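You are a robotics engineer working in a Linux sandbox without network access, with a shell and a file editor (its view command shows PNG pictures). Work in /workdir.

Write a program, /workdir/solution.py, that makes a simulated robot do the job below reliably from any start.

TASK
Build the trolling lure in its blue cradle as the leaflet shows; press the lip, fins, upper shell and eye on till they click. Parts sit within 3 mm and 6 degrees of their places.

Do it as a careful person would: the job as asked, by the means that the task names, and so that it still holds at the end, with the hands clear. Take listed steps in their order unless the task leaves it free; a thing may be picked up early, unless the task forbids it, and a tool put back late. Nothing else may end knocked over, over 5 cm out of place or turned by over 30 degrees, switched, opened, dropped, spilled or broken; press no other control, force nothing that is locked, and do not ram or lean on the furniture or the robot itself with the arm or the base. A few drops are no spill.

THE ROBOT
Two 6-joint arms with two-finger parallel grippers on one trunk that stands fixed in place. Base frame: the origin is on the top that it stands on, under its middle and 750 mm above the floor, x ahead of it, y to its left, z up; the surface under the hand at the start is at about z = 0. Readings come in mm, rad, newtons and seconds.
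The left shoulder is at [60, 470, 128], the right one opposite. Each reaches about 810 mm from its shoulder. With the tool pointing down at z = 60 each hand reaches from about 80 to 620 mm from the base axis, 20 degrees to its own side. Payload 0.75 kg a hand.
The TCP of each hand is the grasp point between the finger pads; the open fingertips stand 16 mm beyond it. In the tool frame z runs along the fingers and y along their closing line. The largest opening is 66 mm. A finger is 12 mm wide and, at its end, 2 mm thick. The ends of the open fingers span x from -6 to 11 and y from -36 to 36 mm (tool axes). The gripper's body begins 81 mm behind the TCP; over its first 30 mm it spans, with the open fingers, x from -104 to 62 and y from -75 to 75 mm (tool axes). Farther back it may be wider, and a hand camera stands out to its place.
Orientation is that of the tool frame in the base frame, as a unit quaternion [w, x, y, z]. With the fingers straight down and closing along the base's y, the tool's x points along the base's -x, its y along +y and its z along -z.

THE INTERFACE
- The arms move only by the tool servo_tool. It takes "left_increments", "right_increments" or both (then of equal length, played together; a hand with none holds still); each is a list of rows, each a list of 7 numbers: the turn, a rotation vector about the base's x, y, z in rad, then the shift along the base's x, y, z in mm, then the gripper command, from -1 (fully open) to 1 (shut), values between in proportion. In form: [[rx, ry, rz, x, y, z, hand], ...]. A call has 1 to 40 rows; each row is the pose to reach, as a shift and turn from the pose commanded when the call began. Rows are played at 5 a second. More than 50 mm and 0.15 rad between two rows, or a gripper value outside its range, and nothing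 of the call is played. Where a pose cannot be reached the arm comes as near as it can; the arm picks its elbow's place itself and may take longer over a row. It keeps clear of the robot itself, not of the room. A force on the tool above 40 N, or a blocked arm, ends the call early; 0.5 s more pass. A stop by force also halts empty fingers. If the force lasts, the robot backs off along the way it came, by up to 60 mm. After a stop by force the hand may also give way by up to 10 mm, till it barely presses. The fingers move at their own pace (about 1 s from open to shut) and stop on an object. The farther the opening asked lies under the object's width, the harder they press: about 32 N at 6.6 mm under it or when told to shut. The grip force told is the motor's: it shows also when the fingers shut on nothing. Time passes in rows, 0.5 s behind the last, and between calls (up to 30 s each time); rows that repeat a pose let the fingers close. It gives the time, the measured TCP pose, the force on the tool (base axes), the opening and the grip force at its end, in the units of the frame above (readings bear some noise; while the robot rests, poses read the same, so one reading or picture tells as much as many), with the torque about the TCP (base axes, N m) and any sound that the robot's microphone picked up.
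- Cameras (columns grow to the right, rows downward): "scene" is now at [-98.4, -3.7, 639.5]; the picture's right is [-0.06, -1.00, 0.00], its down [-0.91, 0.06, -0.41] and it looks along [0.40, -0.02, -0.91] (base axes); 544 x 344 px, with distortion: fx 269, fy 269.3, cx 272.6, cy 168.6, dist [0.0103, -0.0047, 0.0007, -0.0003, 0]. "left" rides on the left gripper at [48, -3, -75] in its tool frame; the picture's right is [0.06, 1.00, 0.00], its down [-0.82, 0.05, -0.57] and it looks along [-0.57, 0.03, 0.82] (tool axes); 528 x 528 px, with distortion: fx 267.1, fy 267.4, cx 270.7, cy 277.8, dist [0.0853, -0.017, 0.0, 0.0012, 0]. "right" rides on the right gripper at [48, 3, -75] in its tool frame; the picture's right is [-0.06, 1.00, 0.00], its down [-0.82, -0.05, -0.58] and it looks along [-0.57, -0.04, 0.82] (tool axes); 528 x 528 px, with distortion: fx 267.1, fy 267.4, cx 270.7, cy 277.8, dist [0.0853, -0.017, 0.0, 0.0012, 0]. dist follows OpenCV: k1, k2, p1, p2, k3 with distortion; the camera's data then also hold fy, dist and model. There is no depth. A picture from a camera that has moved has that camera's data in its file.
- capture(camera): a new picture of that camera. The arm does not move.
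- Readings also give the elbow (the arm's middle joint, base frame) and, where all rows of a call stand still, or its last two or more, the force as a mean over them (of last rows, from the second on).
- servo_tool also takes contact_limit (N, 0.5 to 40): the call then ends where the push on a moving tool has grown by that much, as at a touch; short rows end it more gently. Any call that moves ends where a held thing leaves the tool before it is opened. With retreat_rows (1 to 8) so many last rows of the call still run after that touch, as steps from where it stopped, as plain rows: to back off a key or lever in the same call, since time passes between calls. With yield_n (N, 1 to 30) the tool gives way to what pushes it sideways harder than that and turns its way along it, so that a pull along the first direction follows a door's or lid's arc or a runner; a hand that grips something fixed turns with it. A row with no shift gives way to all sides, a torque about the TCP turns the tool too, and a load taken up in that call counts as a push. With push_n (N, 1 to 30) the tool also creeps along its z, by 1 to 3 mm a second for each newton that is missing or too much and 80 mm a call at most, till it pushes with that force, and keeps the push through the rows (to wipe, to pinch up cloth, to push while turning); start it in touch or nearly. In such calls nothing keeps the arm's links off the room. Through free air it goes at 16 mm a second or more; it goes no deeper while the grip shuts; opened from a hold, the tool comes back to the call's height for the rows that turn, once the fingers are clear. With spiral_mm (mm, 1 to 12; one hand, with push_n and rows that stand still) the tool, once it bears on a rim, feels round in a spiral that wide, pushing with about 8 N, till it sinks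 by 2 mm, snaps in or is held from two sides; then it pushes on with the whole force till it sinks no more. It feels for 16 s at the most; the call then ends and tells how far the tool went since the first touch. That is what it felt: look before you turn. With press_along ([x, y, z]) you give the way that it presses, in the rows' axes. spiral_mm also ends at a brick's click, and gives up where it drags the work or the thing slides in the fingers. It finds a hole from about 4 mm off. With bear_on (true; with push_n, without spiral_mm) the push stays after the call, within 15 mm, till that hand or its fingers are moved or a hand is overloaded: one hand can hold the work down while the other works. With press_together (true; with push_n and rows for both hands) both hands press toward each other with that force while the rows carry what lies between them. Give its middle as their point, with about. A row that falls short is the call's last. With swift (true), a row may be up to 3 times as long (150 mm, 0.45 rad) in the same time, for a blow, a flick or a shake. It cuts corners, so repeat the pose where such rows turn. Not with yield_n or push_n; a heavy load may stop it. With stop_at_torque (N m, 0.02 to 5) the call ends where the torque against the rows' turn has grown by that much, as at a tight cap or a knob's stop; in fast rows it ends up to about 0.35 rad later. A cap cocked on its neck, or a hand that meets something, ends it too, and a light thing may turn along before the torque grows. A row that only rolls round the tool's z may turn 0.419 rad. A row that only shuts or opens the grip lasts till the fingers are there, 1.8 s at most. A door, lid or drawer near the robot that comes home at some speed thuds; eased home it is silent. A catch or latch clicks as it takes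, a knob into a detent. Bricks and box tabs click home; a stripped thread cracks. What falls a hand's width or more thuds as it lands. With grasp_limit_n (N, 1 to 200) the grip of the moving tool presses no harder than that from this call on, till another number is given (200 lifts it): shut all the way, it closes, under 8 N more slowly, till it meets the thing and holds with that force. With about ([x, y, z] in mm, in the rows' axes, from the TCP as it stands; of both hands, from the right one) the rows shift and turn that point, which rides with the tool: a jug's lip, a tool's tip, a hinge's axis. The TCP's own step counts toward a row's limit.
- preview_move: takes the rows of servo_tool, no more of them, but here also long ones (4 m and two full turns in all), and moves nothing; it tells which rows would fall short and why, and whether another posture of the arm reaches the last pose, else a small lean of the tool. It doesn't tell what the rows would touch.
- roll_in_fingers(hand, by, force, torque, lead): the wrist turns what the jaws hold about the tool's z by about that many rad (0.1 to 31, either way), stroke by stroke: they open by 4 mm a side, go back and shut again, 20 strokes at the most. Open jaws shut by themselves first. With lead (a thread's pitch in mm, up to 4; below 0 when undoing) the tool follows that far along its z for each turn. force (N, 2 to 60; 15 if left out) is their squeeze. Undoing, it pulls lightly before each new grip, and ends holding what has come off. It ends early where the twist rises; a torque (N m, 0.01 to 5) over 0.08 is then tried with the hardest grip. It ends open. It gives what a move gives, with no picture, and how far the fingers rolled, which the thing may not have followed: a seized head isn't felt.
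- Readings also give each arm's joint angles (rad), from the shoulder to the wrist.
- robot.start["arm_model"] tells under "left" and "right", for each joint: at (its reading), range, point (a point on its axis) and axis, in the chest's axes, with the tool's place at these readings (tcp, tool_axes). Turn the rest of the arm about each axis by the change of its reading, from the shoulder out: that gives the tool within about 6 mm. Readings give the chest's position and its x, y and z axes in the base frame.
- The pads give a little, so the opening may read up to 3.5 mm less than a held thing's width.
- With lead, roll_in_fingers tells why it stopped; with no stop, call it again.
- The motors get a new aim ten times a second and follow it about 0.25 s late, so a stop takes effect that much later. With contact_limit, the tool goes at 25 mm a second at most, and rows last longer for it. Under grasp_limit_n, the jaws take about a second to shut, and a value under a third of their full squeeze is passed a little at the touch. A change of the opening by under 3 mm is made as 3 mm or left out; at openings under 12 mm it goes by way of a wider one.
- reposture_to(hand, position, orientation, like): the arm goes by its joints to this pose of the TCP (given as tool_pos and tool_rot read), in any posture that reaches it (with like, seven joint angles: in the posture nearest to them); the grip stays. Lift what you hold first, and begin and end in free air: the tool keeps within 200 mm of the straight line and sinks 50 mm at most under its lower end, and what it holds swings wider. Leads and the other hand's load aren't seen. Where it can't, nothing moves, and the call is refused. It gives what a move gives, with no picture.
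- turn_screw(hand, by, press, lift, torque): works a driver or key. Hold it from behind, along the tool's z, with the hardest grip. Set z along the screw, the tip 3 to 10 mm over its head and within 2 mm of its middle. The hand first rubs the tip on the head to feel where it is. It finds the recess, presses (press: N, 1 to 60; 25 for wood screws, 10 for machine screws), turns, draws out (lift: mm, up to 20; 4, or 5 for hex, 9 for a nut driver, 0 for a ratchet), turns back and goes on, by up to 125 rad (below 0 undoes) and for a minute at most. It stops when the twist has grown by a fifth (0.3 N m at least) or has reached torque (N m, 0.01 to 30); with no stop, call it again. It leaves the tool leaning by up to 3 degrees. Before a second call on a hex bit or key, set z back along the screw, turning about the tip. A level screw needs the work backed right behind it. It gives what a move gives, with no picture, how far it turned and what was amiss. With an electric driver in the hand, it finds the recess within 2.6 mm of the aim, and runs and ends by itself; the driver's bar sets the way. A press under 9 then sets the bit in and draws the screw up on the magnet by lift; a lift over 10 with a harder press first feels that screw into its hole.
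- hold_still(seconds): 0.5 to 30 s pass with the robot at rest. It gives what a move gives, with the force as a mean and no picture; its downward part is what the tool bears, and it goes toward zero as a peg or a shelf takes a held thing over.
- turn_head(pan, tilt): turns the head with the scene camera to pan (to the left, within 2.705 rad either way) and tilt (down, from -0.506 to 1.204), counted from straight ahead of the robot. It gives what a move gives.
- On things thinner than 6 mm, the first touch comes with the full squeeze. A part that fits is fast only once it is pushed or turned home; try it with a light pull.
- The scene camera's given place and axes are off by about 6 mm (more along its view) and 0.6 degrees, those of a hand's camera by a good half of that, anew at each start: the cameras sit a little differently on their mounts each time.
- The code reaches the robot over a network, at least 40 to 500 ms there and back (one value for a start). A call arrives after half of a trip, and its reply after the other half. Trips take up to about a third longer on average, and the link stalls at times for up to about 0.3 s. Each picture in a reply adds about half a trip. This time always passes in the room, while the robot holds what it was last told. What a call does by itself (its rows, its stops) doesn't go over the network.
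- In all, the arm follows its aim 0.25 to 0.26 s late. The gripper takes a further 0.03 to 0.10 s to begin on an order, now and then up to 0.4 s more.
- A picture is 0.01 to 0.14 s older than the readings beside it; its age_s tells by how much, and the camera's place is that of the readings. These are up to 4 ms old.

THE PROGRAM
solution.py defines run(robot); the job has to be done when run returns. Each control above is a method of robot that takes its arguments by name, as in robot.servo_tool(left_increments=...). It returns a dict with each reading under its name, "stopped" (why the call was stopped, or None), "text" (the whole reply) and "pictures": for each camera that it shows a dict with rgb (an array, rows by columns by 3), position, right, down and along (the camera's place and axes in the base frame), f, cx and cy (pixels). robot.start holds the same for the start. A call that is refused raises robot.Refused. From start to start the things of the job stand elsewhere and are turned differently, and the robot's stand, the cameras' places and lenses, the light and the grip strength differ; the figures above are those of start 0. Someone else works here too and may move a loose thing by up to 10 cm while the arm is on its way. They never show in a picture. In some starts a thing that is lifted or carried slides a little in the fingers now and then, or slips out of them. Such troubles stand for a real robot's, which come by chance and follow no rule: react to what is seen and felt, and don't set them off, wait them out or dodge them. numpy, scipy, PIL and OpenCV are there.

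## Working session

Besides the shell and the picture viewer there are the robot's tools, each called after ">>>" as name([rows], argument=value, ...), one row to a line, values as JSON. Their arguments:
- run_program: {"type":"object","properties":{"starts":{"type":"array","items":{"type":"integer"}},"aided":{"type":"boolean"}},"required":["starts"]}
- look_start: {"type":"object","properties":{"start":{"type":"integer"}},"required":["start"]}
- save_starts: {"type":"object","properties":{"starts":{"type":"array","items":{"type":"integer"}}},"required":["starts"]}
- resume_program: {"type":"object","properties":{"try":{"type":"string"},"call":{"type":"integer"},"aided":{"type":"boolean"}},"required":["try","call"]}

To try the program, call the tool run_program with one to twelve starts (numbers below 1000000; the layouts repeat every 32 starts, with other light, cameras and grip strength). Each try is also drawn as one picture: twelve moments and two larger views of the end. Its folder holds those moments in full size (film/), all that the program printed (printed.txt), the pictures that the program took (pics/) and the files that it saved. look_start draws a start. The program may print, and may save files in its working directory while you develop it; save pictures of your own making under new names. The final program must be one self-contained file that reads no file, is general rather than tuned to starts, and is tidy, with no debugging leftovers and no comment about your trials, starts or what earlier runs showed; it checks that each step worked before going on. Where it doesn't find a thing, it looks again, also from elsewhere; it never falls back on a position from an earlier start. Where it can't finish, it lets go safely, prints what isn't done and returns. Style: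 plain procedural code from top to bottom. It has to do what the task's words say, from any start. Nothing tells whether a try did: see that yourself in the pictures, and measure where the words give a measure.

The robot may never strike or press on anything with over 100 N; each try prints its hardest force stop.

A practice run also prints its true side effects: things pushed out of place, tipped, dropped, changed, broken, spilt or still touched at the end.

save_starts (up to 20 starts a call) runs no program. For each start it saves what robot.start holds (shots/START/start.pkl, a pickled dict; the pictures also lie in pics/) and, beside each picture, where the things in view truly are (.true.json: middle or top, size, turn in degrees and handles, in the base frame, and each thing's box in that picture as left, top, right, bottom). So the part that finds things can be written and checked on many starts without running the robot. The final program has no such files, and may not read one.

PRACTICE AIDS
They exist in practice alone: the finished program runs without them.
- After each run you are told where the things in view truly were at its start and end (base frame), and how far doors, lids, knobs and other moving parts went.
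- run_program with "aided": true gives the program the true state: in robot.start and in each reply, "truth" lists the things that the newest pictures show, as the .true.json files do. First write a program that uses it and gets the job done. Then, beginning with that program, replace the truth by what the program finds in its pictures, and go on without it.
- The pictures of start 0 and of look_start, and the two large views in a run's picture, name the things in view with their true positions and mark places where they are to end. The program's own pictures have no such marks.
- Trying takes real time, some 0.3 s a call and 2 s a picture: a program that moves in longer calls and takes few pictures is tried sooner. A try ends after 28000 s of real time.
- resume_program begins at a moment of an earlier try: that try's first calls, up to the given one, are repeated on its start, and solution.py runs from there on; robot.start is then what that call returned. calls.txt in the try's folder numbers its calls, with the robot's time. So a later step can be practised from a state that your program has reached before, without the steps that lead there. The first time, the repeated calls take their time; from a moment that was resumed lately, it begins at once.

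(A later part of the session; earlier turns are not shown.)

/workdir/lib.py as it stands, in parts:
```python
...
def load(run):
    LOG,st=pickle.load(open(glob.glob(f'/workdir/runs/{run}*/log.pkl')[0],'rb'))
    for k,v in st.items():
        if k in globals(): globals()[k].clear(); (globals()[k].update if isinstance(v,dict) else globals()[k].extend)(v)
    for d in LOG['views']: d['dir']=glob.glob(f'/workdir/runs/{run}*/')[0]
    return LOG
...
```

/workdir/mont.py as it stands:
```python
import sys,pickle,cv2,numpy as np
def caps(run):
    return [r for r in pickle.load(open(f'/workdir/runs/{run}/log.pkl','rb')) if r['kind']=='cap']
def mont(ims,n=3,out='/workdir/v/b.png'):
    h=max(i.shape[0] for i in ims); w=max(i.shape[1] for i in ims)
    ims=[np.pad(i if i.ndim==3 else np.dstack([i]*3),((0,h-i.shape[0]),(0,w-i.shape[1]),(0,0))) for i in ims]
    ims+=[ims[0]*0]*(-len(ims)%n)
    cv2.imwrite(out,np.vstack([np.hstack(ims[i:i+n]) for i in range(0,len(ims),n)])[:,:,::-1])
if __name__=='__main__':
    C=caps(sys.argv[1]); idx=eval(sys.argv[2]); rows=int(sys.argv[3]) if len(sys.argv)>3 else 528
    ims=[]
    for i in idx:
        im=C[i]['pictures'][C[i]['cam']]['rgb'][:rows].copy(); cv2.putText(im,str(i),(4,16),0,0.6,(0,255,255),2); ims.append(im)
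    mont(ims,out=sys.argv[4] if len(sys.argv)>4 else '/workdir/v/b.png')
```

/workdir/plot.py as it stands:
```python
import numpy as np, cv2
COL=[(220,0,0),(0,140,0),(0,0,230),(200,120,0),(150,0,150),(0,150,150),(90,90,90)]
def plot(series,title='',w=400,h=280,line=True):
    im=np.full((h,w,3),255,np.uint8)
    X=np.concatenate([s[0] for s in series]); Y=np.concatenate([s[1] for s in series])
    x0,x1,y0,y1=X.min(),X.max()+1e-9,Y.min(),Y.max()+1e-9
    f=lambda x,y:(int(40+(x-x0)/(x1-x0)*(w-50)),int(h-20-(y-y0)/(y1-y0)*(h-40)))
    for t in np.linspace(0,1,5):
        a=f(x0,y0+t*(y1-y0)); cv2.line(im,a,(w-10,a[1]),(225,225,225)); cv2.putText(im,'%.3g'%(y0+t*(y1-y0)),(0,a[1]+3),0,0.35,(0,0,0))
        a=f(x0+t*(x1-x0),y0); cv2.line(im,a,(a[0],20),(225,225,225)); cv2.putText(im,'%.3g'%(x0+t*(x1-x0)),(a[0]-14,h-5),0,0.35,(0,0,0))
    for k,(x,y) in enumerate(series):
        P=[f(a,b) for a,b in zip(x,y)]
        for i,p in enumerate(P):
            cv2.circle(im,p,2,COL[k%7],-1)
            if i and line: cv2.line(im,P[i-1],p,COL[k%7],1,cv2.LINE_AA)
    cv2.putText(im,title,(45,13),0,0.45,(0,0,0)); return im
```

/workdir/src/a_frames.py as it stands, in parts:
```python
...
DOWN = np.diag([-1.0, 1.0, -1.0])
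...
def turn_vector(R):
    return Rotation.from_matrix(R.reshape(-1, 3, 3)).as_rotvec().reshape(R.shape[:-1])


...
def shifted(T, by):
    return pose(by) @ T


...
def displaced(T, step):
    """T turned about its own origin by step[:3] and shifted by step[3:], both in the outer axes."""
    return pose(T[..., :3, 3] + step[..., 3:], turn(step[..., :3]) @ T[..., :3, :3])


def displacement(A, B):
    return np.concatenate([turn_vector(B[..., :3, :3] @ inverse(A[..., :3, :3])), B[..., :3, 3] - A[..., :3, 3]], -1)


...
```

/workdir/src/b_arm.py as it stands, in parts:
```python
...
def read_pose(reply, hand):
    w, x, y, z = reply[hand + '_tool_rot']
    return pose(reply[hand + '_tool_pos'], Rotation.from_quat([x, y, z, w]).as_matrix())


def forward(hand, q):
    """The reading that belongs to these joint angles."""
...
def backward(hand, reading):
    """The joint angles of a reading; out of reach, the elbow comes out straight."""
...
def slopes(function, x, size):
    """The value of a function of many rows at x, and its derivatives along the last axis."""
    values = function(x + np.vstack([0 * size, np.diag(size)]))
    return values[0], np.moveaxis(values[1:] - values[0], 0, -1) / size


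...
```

View /workdir/v/b.png

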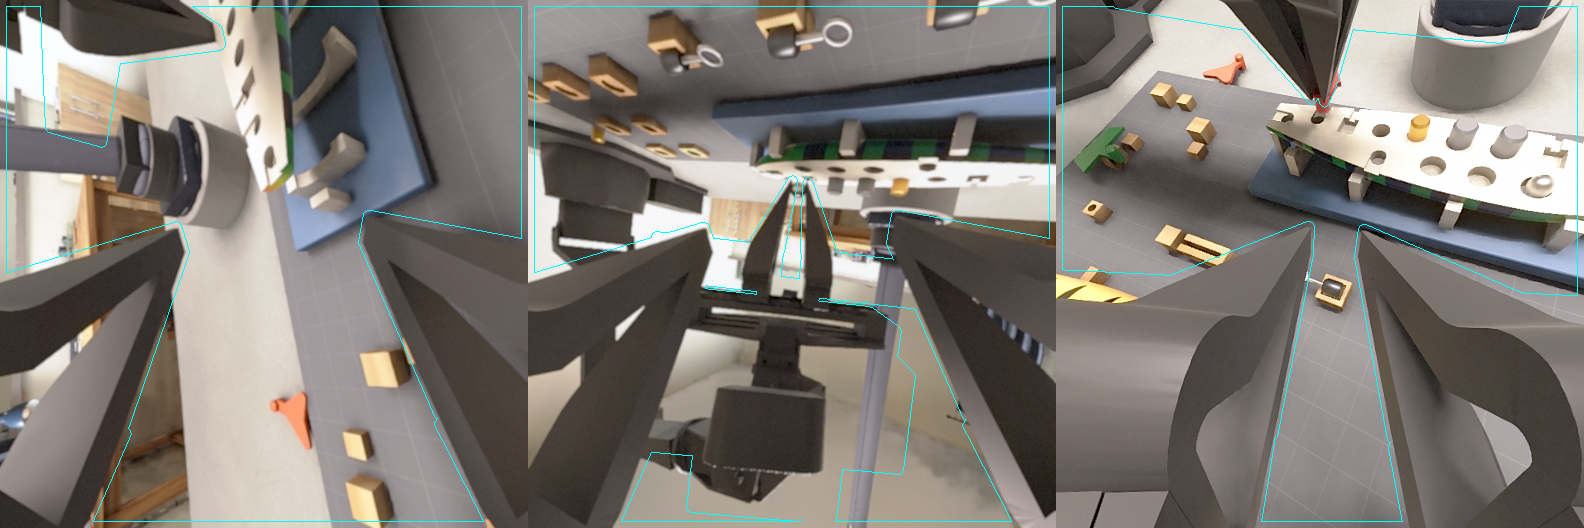

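>>> run_program(starts=[34,66], aided=true)

```text
start 34: the program ran to its end; ended at 72 s after 40 calls; force stops 3, the hardest at 55 N; side effects: none; picture: runs/020_start34/film.png
truly, at the start (base frame, mm): lower lure shell middle [318.0, 129.0, 24.0], turned -90.0 degrees; lead ballast weight middle [86.0, 285.0, 21.0], turned -32.0 degrees; lead ballast weight middle [191.0, 165.0, 21.0], turned 180.0 degrees; brass ballast weight middle [149.0, 322.0, 10.0], turned 98.0 degrees; brass ballast weight middle [131.0, 280.0, 20.0], turned -166.0 degrees; rattle ball middle [266.0, 328.0, 6.0], turned -143.0 degrees; rattle ball middle [268.0, 201.0, 16.0], turned -90.0 degrees; rattle ball middle [212.0, 100.0, 16.0], turned 168.0 degrees; hook swivel middle [240.0, 88.0, 23.0], turned -90.0 degrees; hook swivel middle [240.0, 26.0, 23.0], turned -90.0 degrees; hook swivel middle [240.0, -36.0, 23.0], turned -90.0 degrees; diving lip middle [246.0, -133.0, 31.0], turned -130.0 degrees; tail fin middle [53.0, -229.0, 9.0], turned -10.0 degrees; back fin middle [195.0, -262.0, 24.0], turned -173.0 degrees; belly fin middle [170.0, -158.0, 14.0], turned -79.0 degrees; upper lure shell middle [318.0, -140.0, 30.0], turned -90.0 degrees
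truly, at the end (base frame, mm): lower lure shell middle [318.0, 129.0, 24.0], turned -90.0 degrees; lead ballast weight middle [86.0, 285.0, 21.0], turned -32.0 degrees; lead ballast weight middle [191.0, 165.0, 21.0], turned 180.0 degrees; brass ballast weight middle [149.0, 322.0, 10.0], turned 98.0 degrees; brass ballast weight middle [131.0, 280.0, 20.0], turned -166.0 degrees; rattle ball middle [266.0, 328.0, 6.0], turned -143.0 degrees; rattle ball middle [268.0, 201.0, 16.0], turned -90.0 degrees; rattle ball middle [212.0, 100.0, 16.0], turned 168.0 degrees; hook swivel middle [240.0, 88.0, 23.0], turned -90.0 degrees; hook swivel middle [240.0, 26.0, 23.0], turned -90.0 degrees; hook swivel middle [240.0, -36.0, 23.0], turned -90.0 degrees; diving lip middle [246.0, -133.0, 31.0], turned -130.0 degrees; tail fin middle [53.0, -229.0, 9.0], turned -10.0 degrees; back fin middle [195.0, -262.0, 24.0], turned -173.0 degrees; belly fin middle [170.0, -158.0, 14.0], turned -79.0 degrees; upper lure shell middle [318.0, -140.0, 30.0], turned -90.0 degrees
calls 40 pics 0 sim t 72 real 46 cpu 1

start 66: the program ran to its end; ended at 76 s after 40 calls; force stops 3, the hardest at 50 N; side effects: none; picture: runs/020_start66/film.png
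truly, at the start (base frame, mm): lower lure shell middle [318.0, 129.0, 24.0], turned -90.0 degrees; lead ballast weight middle [86.0, 285.0, 21.0], turned -32.0 degrees; lead ballast weight middle [191.0, 165.0, 21.0], turned 180.0 degrees; brass ballast weight middle [149.0, 322.0, 10.0], turned 98.0 degrees; brass ballast weight middle [131.0, 280.0, 20.0], turned -166.0 degrees; hook swivel middle [240.0, 88.0, 23.0], turned -90.0 degrees; hook swivel middle [240.0, 26.0, 23.0], turned -90.0 degrees; hook swivel middle [240.0, -36.0, 23.0], turned -90.0 degrees; diving lip middle [246.0, -133.0, 31.0], turned -130.0 degrees; tail fin middle [53.0, -229.0, 9.0], turned -10.0 degrees; back fin middle [195.0, -262.0, 24.0], turned -173.0 degrees; belly fin middle [170.0, -158.0, 14.0], turned -79.0 degrees; upper lure shell middle [318.0, -140.0, 30.0], turned -90.0 degrees; leaflet middle [494.0, 95.0, 133.0], turned -89.0 degrees; lure work board middle [218.0, 0.0, 15.0], turned -90.0 degrees; lure cradle middle [146.0, 3.0, 26.0], turned -90.0 degrees
truly, at the end (base frame, mm): lower lure shell middle [318.0, 129.0, 24.0], turned -90.0 degrees; lead ballast weight middle [86.0, 285.0, 21.0], turned -32.0 degrees; lead ballast weight middle [191.0, 165.0, 21.0], turned 180.0 degrees; brass ballast weight middle [149.0, 322.0, 10.0], turned 98.0 degrees; brass ballast weight middle [131.0, 280.0, 20.0], turned -166.0 degrees; hook swivel middle [240.0, 88.0, 23.0], turned -90.0 degrees; hook swivel middle [240.0, 26.0, 23.0], turned -90.0 degrees; hook swivel middle [240.0, -36.0, 23.0], turned -90.0 degrees; diving lip middle [246.0, -133.0, 31.0], turned -130.0 degrees; tail fin middle [53.0, -229.0, 9.0], turned -10.0 degrees; back fin middle [195.0,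 -262.0, 24.0], turned -173.0 degrees; belly fin middle [170.0, -158.0, 14.0], turned -79.0 degrees; upper lure shell middle [318.0, -140.0, 30.0], turned -90.0 degrees; art brush middle [494.0, -682.0, 126.0], turned 108.0 degrees; art brush middle [484.0, -688.0, 126.0], turned 140.0 degrees; leaflet middle [494.0, 95.0, 133.0], turned -89.0 degrees
calls 40 pics 0 sim t 76 real 48 cpu 1
```

```bash
cd /workdir; cat > t28.py <<'E'
exec(open('lib.py').read())
h='right'
def jac(q):
    T=forward(h,q); return slopes(lambda q: displacement(T,forward(h,q)),q,np.full(6,1e-5))[1]
for run in ('020_start34','020_start66'):
  L=load(run)
  for S in L['R']:
    X=[];Y=[]; T0=S[0][1]
    for off,T,F,M,st in S:
        if run.endswith('4'): print(off,displacement(T0,T)[3:].round(1),np.degrees(displacement(T0,T)[:3]).round(1),F,M,(st or '')[:40])
        if st: break
        q=backward(h,T); X.append(backward(h,shifted(T0,off-S[0][0]))-q); Y.append(-jac(q).T@np.r_[M,np.array(F)/1000])
    X=np.array(X);Y=np.array(Y)
    print(run,len(X),[ '%.0f(%.3f)'%(np.polyfit(X[:,j],Y[:,j],1)[0],np.ptp(X[:,j])) for j in range(6)])
E
python3 t28.py | tr -s ' '
```

```text
[ 0. 0. -8.] [0. 0. 0.] [0. 0. 0.] [-6.9, -0.7, 22.8] [-0.09, 0.2, -0.05] 
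[ 0. 0. -16.] [0.1 0.5 0.4] [ 0.3 -0.3 -0.1] [-1.2, 0.1, 0.0] [0.03, -0.07, -0.01] stopped in row 3 (right hand): the force
 ** On entry to DLASCL parameter number 4 had an illegal value
numpy/lib/_polynomial_impl.py:674: RuntimeWarning: invalid value encountered in divide
  lhs /= scale
Traceback (most recent call last):
  File "/workdir/t28.py", line 14, in <module>
    print(run,len(X),[ '%.0f(%.3f)'%(np.polyfit(X[:,j],Y[:,j],1)[0],np.ptp(X[:,j])) for j in range(6)])
                                     ~~~~~~~~~~^^^^^^^^^^^^^^^^^
numpy.linalg.LinAlgError: SVD did not converge in Linear Least Squares
```

```bash
cd /workdir; python3 - <<'E'
exec(open('lib.py').read())
L=load('020_start34'); h='right'
for n,name,k,r in L['calls']:
    inc=k[h+'_increments']; print(n,np.round(inc[2][3:6],1),r[h+'_tool_pos'],np.degrees(turn_vector(read_pose(r,h)[:3,:3]@DOWN)).round(1),r[h+'_ft_force'],r[h+'_wrist_torque'],(r['stopped'] or '')[25:200])
E
```

```text
1 [  54.5 -321.6 -223.1] [331.3, -402.8, 54.1] [ 1.  -1.5  0.1] [0.3, -0.2, 1.9] [0.01, 0.16, 0.0] 
2 [ -2.8   1.4 -33.2] [329.4, -401.2, 20.2] [ 0.   0.9 -0.2] [-0.1, -1.2, 1.6] [-0.01, 0.14, 0.0] 
3 [ 0.  0. -8.] [329.3, -401.3, 15.8] [ 0.   0.9 -0.2] [-6.9, -0.7, 22.8] [-0.09, 0.2, -0.05] 
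4 [ 0.  0. -8.] [329.4, -400.8, 16.2] [ 0.3  0.6 -0.3] [-1.2, 0.1, 0.0] [0.03, -0.07, -0.01] and): the force on the tool passed its limit at 54 N (the readings are from after the stop); the commanded pose is now the measured one
5 [ 0.  0. -8.] [329.6, -401.0, 15.8] [ 0.3  0.5 -0.3] [-9.2, -2.0, 28.1] [-0.1, 0.28, -0.01] 
6 [ 0.  0. -8.] [329.6, -401.0, 16.0] [ 0.5  0.3 -0.3] [-2.7, 0.5, 5.1] [0.04, -0.14, -0.02] and): the force on the tool passed its limit at 55 N (the readings are from after the stop); the commanded pose is now the measured one
7 [8. 0. 0.] [336.5, -401.2, 16.8] [ 0.6  0.2 -0.2] [-2.1, -0.4, 0.7] [-0.01, -0.12, 0.0] 
8 [-16.   0.   0.] [326.7, -401.4, 16.1] [ 0.5  0.2 -0.3] [5.9, -0.2, 4.4] [0.0, 0.03, 0.05] 
9 [8. 8. 0.] [328.6, -394.1, 17.0] [ 0.5  0.1 -0.1] [-2.6, -0.6, -0.8] [0.03, -0.09, 0.01] 
10 [  0. -16.   0.] [331.0, -408.2, 16.5] [ 0.5  0.2 -0.2] [1.1, 1.8, 1.0] [-0.03, 0.05, 0.02] 
11 [ 0. 22.  0.] [328.8, -387.3, 17.5] [ 0.5  0.2 -0.2] [-3.5, -0.1, 0.3] [0.0, -0.09, 0.01] 
12 [  0. -28.   0.] [330.5, -409.7, 16.0] [ 1.   0.6 -0.1] [3.6, 6.6, 5.9] [0.04, 0.12, 0.04] 
13 [14. 14.  0.] [341.8, -401.0, 17.1] [ 0.6  0.1 -0.3] [-1.7, -0.3, 1.5] [-0.02, -0.03, -0.04] 
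14 [-28.   0.   0.] [320.8, -402.1, 16.0] [ 0.6 -0.2 -0.3] [8.2, 0.5, 4.7] [-0.06, 0.04, -0.01] 
15 [14.  0.  0.] [328.8, -401.3, 16.6] [ 0.5  0.  -0.3] [-4.0, -0.5, 0.0] [-0.01, -0.15, 0.01] 
16 [0. 0. 8.] [325.2, -401.8, 18.2] [ 0.1  1.3 -0.3] [-0.9, -0.6, -2.8] [0.0, -0.16, 0.02] 
17 [0. 0. 8.] [325.7, -401.9, 25.5] [ 0.1  1.6 -0.3] [0.1, -0.8, -3.5] [0.03, -0.17, 0.02] 
18 [0. 0. 8.] [326.1, -401.9, 32.8] [ 0.1  1.5 -0.3] [0.0, 0.8, -3.4] [0.04, -0.18, 0.0] 
19 [ 0.  0. 18.] [327.1, -401.3, 50.3] [ 0.1  1.6 -0.3] [0.7, 0.3, -3.5] [0.03, -0.13, -0.02] 
20 [ 9.9  2.6 33. ] [337.9, -398.9, 82.7] [ 0.3 -1.4  0.2] [0.8, -0.6, -2.4] [0.03, -0.11, 0.0] 
21 [162.3 -22.3 -47. ] [498.1, -419.9, 42.4] [  0.3 -25.2   0.1] [-3.2, -0.4, 1.2] [0.0, 0.16, -0.03] 
22 [ -6.7   0.1 -22.5] [496.5, -419.7, 23.1] [  0.1 -25.3  -0.1] [0.9, -0.4, 1.6] [-0.03, 0.13, -0.01] 
23 [ 0.  0. -8.] [496.6, -419.4, 19.0] [  0.2 -25.5  -0.1] [-8.6, -0.1, 16.3] [-0.05, 0.37, -0.03] 
24 [ 0.  0. -8.] [496.5, -419.4, 18.8] [  0.1 -25.8  -0.1] [-22.9, -0.3, 32.2] [-0.1, 0.7, -0.09] 
25 [ 0.  0. -8.] [496.6, -419.3, 19.2] [  0.2 -26.   -0.1] [-2.4, -0.2, 4.7] [-0.04, -0.07, 0.06] and): the force on the tool passed its limit at 51 N (the readings are from after the stop); the commanded pose is now the measured one
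26 [ 0.  0. -8.] [498.3, -419.1, 19.1] [  0.3 -26.6  -0.3] [-5.6, -0.3, 9.8] [-0.04, 0.23, -0.06] 
27 [8. 0. 0.] [503.3, -418.3, 18.9] [  0.5 -26.6  -0.2] [-12.5, -0.7, 12.0] [-0.03, 0.17, 0.02] 
28 [-16.   0.   0.] [497.7, -418.6, 19.2] [  0.5 -27.7  -0.1] [9.9, -0.4, 7.2] [-0.01, -0.01, -0.04] 
29 [8. 8. 0.] [497.8, -418.0, 19.2] [  0.1 -26.8  -0.6] [-9.8, -6.1, 9.6] [-0.06, 0.01, -0.03] 
30 [  0. -16.   0.] [497.9, -418.5, 19.1] [  0.8 -26.6   0.2] [-5.9, 5.8, 13.1] [0.05, 0.29, -0.05] 
31 [ 0. 22.  0.] [498.4, -412.2, 19.0] [  0.  -26.9  -0.5] [-4.2, -5.9, 7.1] [-0.1, -0.1, 0.01] 
32 [  0. -28.   0.] [500.3, -422.2, 19.3] [  1.  -26.9   0.6] [-3.9, 8.8, 12.9] [0.17, 0.19, 0.04] 
33 [14. 14.  0.] [508.9, -421.8, 18.9] [  0.2 -26.5  -0.3] [-11.2, -1.7, 10.5] [-0.02, 0.09, 0.01] 
34 [-28.   0.   0.] [492.1, -420.2, 19.0] [  0.5 -27.5  -0.2] [9.9, -1.4, 6.5] [-0.05, -0.01, -0.04] 
35 [14.  0.  0.] [496.5, -419.2, 19.0] [  0.3 -26.6  -0.3] [-13.3, -1.2, 11.3] [-0.03, 0.13, 0.01] 
36 [0. 0. 8.] [495.6, -419.1, 19.3] [  0.2 -25.9  -0.1] [-2.5, -0.7, 0.0] [0.02, -0.13, 0.0] 
37 [0. 0. 8.] [493.4, -419.8, 19.3] [  0.1 -24.9   0. ] [-0.5, 1.5, -2.7] [-0.01, -0.15, 0.02] 
38 [0. 0. 8.] [493.1, -419.9, 23.9] [  0.1 -24.4   0. ] [0.0, 0.0, -2.6] [0.02, -0.13, 0.04] 
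39 [ 0.  0. 18.] [493.2, -420.3, 41.6] [  0.  -24.4  -0.1] [-0.3, -0.4, -2.9] [0.0, -0.12, 0.03] 
40 [ 6.8  0.6 45.2] [502.1, -419.2, 85.6] [  0.1 -26.2  -0.2] [-0.4, -0.4, -3.3] [0.05, -0.13, 0.03] 
```

```bash
cd /workdir; cat > t28.py <<'E'
exec(open('lib.py').read())
h='right'
def jac(q):
    T=forward(h,q); return slopes(lambda q: displacement(T,forward(h,q)),q,np.full(6,1e-5))[1]
for run in ('020_start34','020_start66'):
  L=load(run); segs=[[]]; cmd=None
  for n,name,k,r in L['calls']:
    inc=np.array(k[h+'_increments'][2][:6]); T=read_pose(r,h)
    if r['stopped'] or np.abs(inc[:3]).max()>0: cmd=T; segs.append([])
    else: cmd=displaced(cmd,inc)
    if r['stopped']: continue
    q=backward(h,T); segs[-1].append(np.r_[backward(h,cmd)-q,-jac(q).T@np.r_[r[h+'_wrist_torque'],np.array(r[h+'_ft_force'])/1000]])
  D=np.vstack([np.array(s)-np.mean(s,0) for s in segs if len(s)>1])
  print(run,['%.0f(%.3f,%.2f)'%((k:=D[:,j]@D[:,6+j]/(D[:,j]@D[:,j])),np.ptp(D[:,j]),(D[:,6+j]-k*D[:,j]).std()) for j in range(6)])
E
python3 t28.py
```

```text
020_start34 ['151(0.038,0.34)', '99(0.048,1.68)', '234(0.031,0.73)', '50(0.021,0.17)', '93(0.024,0.76)', '2(0.017,0.03)']
020_start66 ['142(0.044,0.29)', '104(0.050,1.54)', '232(0.031,0.46)', '45(0.025,0.17)', '72(0.016,0.81)', '0(0.020,0.04)']
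```

```bash
cd /workdir; cat > t28.py <<'E'
exec(open('lib.py').read())
h='right'
def jac(q):
    T=forward(h,q); return slopes(lambda q: displacement(T,forward(h,q)),q,np.full(6,1e-5))[1]
import plot
for run in ('020_start34',):
  L=load(run); cmd=None
  for n,name,k,r in L['calls']:
    inc=np.array(k[h+'_increments'][2][:6]); T=read_pose(r,h)
    if r['stopped'] or np.abs(inc[:3]).max()>0: cmd=T; print('--')
    else: cmd=displaced(cmd,inc)
    q=backward(h,T); print(n,((backward(h,cmd)-q)*1000).round()[:5],(-jac(q).T@np.r_[r[h+'_wrist_torque'],np.array(r[h+'_ft_force'])/1000]).round(1)[:5])
E
python3 t28.py | tr -s ' '
```

```text
--
1 [0. 0. 0. 0. 0.] [ 0.1 0.4 0.4 -0. -0.1]
--
2 [0. 0. 0. 0. 0.] [ 0.3 0.3 0. 0.1 -0.2]
3 [ 0. 10. 4. 0. -14.] [-0.2 5.4 1.8 -0.2 -1.7]
--
4 [0. 0. 0. 0. 0.] [-0.1 -0.1 -0.4 -0.1 -0.2]
5 [ 1. 22. 7. 1. -27.] [-0.1 6.5 1.8 -0. -2.2]
--
6 [0. 0. 0. 0. 0.] [-0.3 1.3 0.2 -0.2 -0.4]
7 [ 1. 6. -5. -2. 1.] [-0. 0.1 -0.6 0. -0.3]
8 [ 6. -12. 16. 1. -2.] [0.4 1.8 3.2 0.2 1.1]
9 [ 2. 8. -6. 1. 2.] [-0. -0.4 -1.2 -0. -0.4]
10 [-2. -2. 5. 1. -1.] [-0.4 0.4 0.8 -0.2 0.2]
11 [-0. 7. -3. 1. -3.] [-0.3 -0.2 -1.2 -0.1 -0.6]
12 [-10. -6. 8. -15. -4.] [-1.6 2.1 3.1 -0.9 0.8]
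13 [-1. 10. -8. -1. 3.] [ 0. 0.3 -0.4 -0. -0.3]
14 [ 8. -8. 10. 1. 8.] [0.4 2.1 4.3 0.2 1.6]
15 [-1. 7. -7. 2. 5.] [-0.2 -0.3 -1.5 -0. -0.7]
16 [ -2. -13. -11. 2. 6.] [ 0.1 -0.7 -0.9 0.1 -0. ]
17 [ -1. -18. -6. 1. 2.] [ 0.2 -0.8 -0.6 0.1 0.2]
18 [ -1. -19. -8. 1. 7.] [-0.2 -0.7 -0.5 -0.1 0.2]
19 [ -1. -23. -5. 0. 6.] [-0. -0.8 -0.4 -0. 0.3]
--
20 [0. 0. 0. 0. 0.] [ 0.2 -0.5 -0.3 0.1 0.2]
--
21 [0. 0. 0. 0. 0.] [ 0. 0.1 -1. -0.1 -0.6]
--
22 [0. 0. 0. 0. 0.] [0.2 0.7 0.7 0.1 0.1]
23 [-0. 10. 0. -6. -5.] [-0.4 5.9 1.3 -0. -0.5]
24 [ -1. 30. 2. -6. -24.] [-0.9 11. 0.4 -0.2 -2. ]
--
25 [0. 0. 0. 0. 0.] [-0.1 1.9 0.6 0.1 0. ]
26 [ -0. 17. 5. -4. -11.] [-0.1 3.5 0.6 -0. -0.4]
27 [-2. 23. -7. -6. -5.] [-0.4 3.8 -1.2 -0.1 -1.3]
28 [ 2. 3. 20. 0. 6.] [0.7 4.2 6. 0.2 2.3]
29 [16. 22. -4. -5. -3.] [ 2.2 3.1 -1.1 0.3 -1.2]
30 [-19. 16. 7. -9. -11.] [-2.8 4.9 1.8 -0.5 0.1]
31 [16. 20. -4. 2. -1.] [ 2.3 2.7 0.3 0.5 -0.4]
32 [-22. 12. 12. -17. -6.] [-4.1 5.2 2.7 -0.7 0.7]
33 [ 5. 25. -9. -4. -7.] [ 0.2 3.4 -1.1 0. -1.2]
34 [ 7. 2. 22. -7. 4.] [1.1 3.9 5.7 0.3 2.2]
35 [-0. 21. -3. -2. -8.] [-0.2 3.4 -1.8 -0. -1.5]
36 [-1. 2. -2. -1. -3.] [ 0.2 -0.1 -0.9 0. -0.3]
37 [ 1. -15. -5. -3. 1.] [-0.7 -1.1 -0.8 -0.1 -0.1]
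38 [ 2. -24. -2. -8. -2.] [-0. -1. -0.7 0. -0.1]
39 [ 1. -24. -3. -1. -2.] [ 0.1 -1.2 -0.9 0. -0.2]
--
40 [0. 0. 0. 0. 0.] [ 0.1 -1.4 -1.2 -0. -0.2]
```

```bash
cd /workdir; ls; wc -l src/*.py
```

```text
EL.pkl
EL2.pkl
EL3.pkl
V.pkl
__pycache__
an1.py
an2.py
an3.py
an4.py
an5.py
an6.py
an7.py
ba.py
ba2.py
ba3.py
ba4.py
build.py
dev.py
dome.pkl
ed.py
exp.py
fixmark.py
geo.py
grid.pkl
harness.py
lib.py
mont.py
old
pics
plot.py
runs
shots
solution.py
src
start0
t1.py
t10.py
t11.py
t12.py
t13.py
t14.py
t15.py
t16.py
t17.py
t18.py
t19.py
t2.py
t20.py
t21.py
t22.py
t23.py
t24.py
t25.py
t26.py
t27.py
t28.py
t3.py
t4.py
t5.py
t6.py
t7.py
t8.py
t9.py
tex.pkl
v
   85 src/a_frames.py
  219 src/b_arm.py
  280 src/c_sight.py
  172 src/d_parts.py
  205 src/e_room.py
  234 src/f_finding.py
   56 src/g_grasps.py
  202 src/h_handling.py
 1453 total
```

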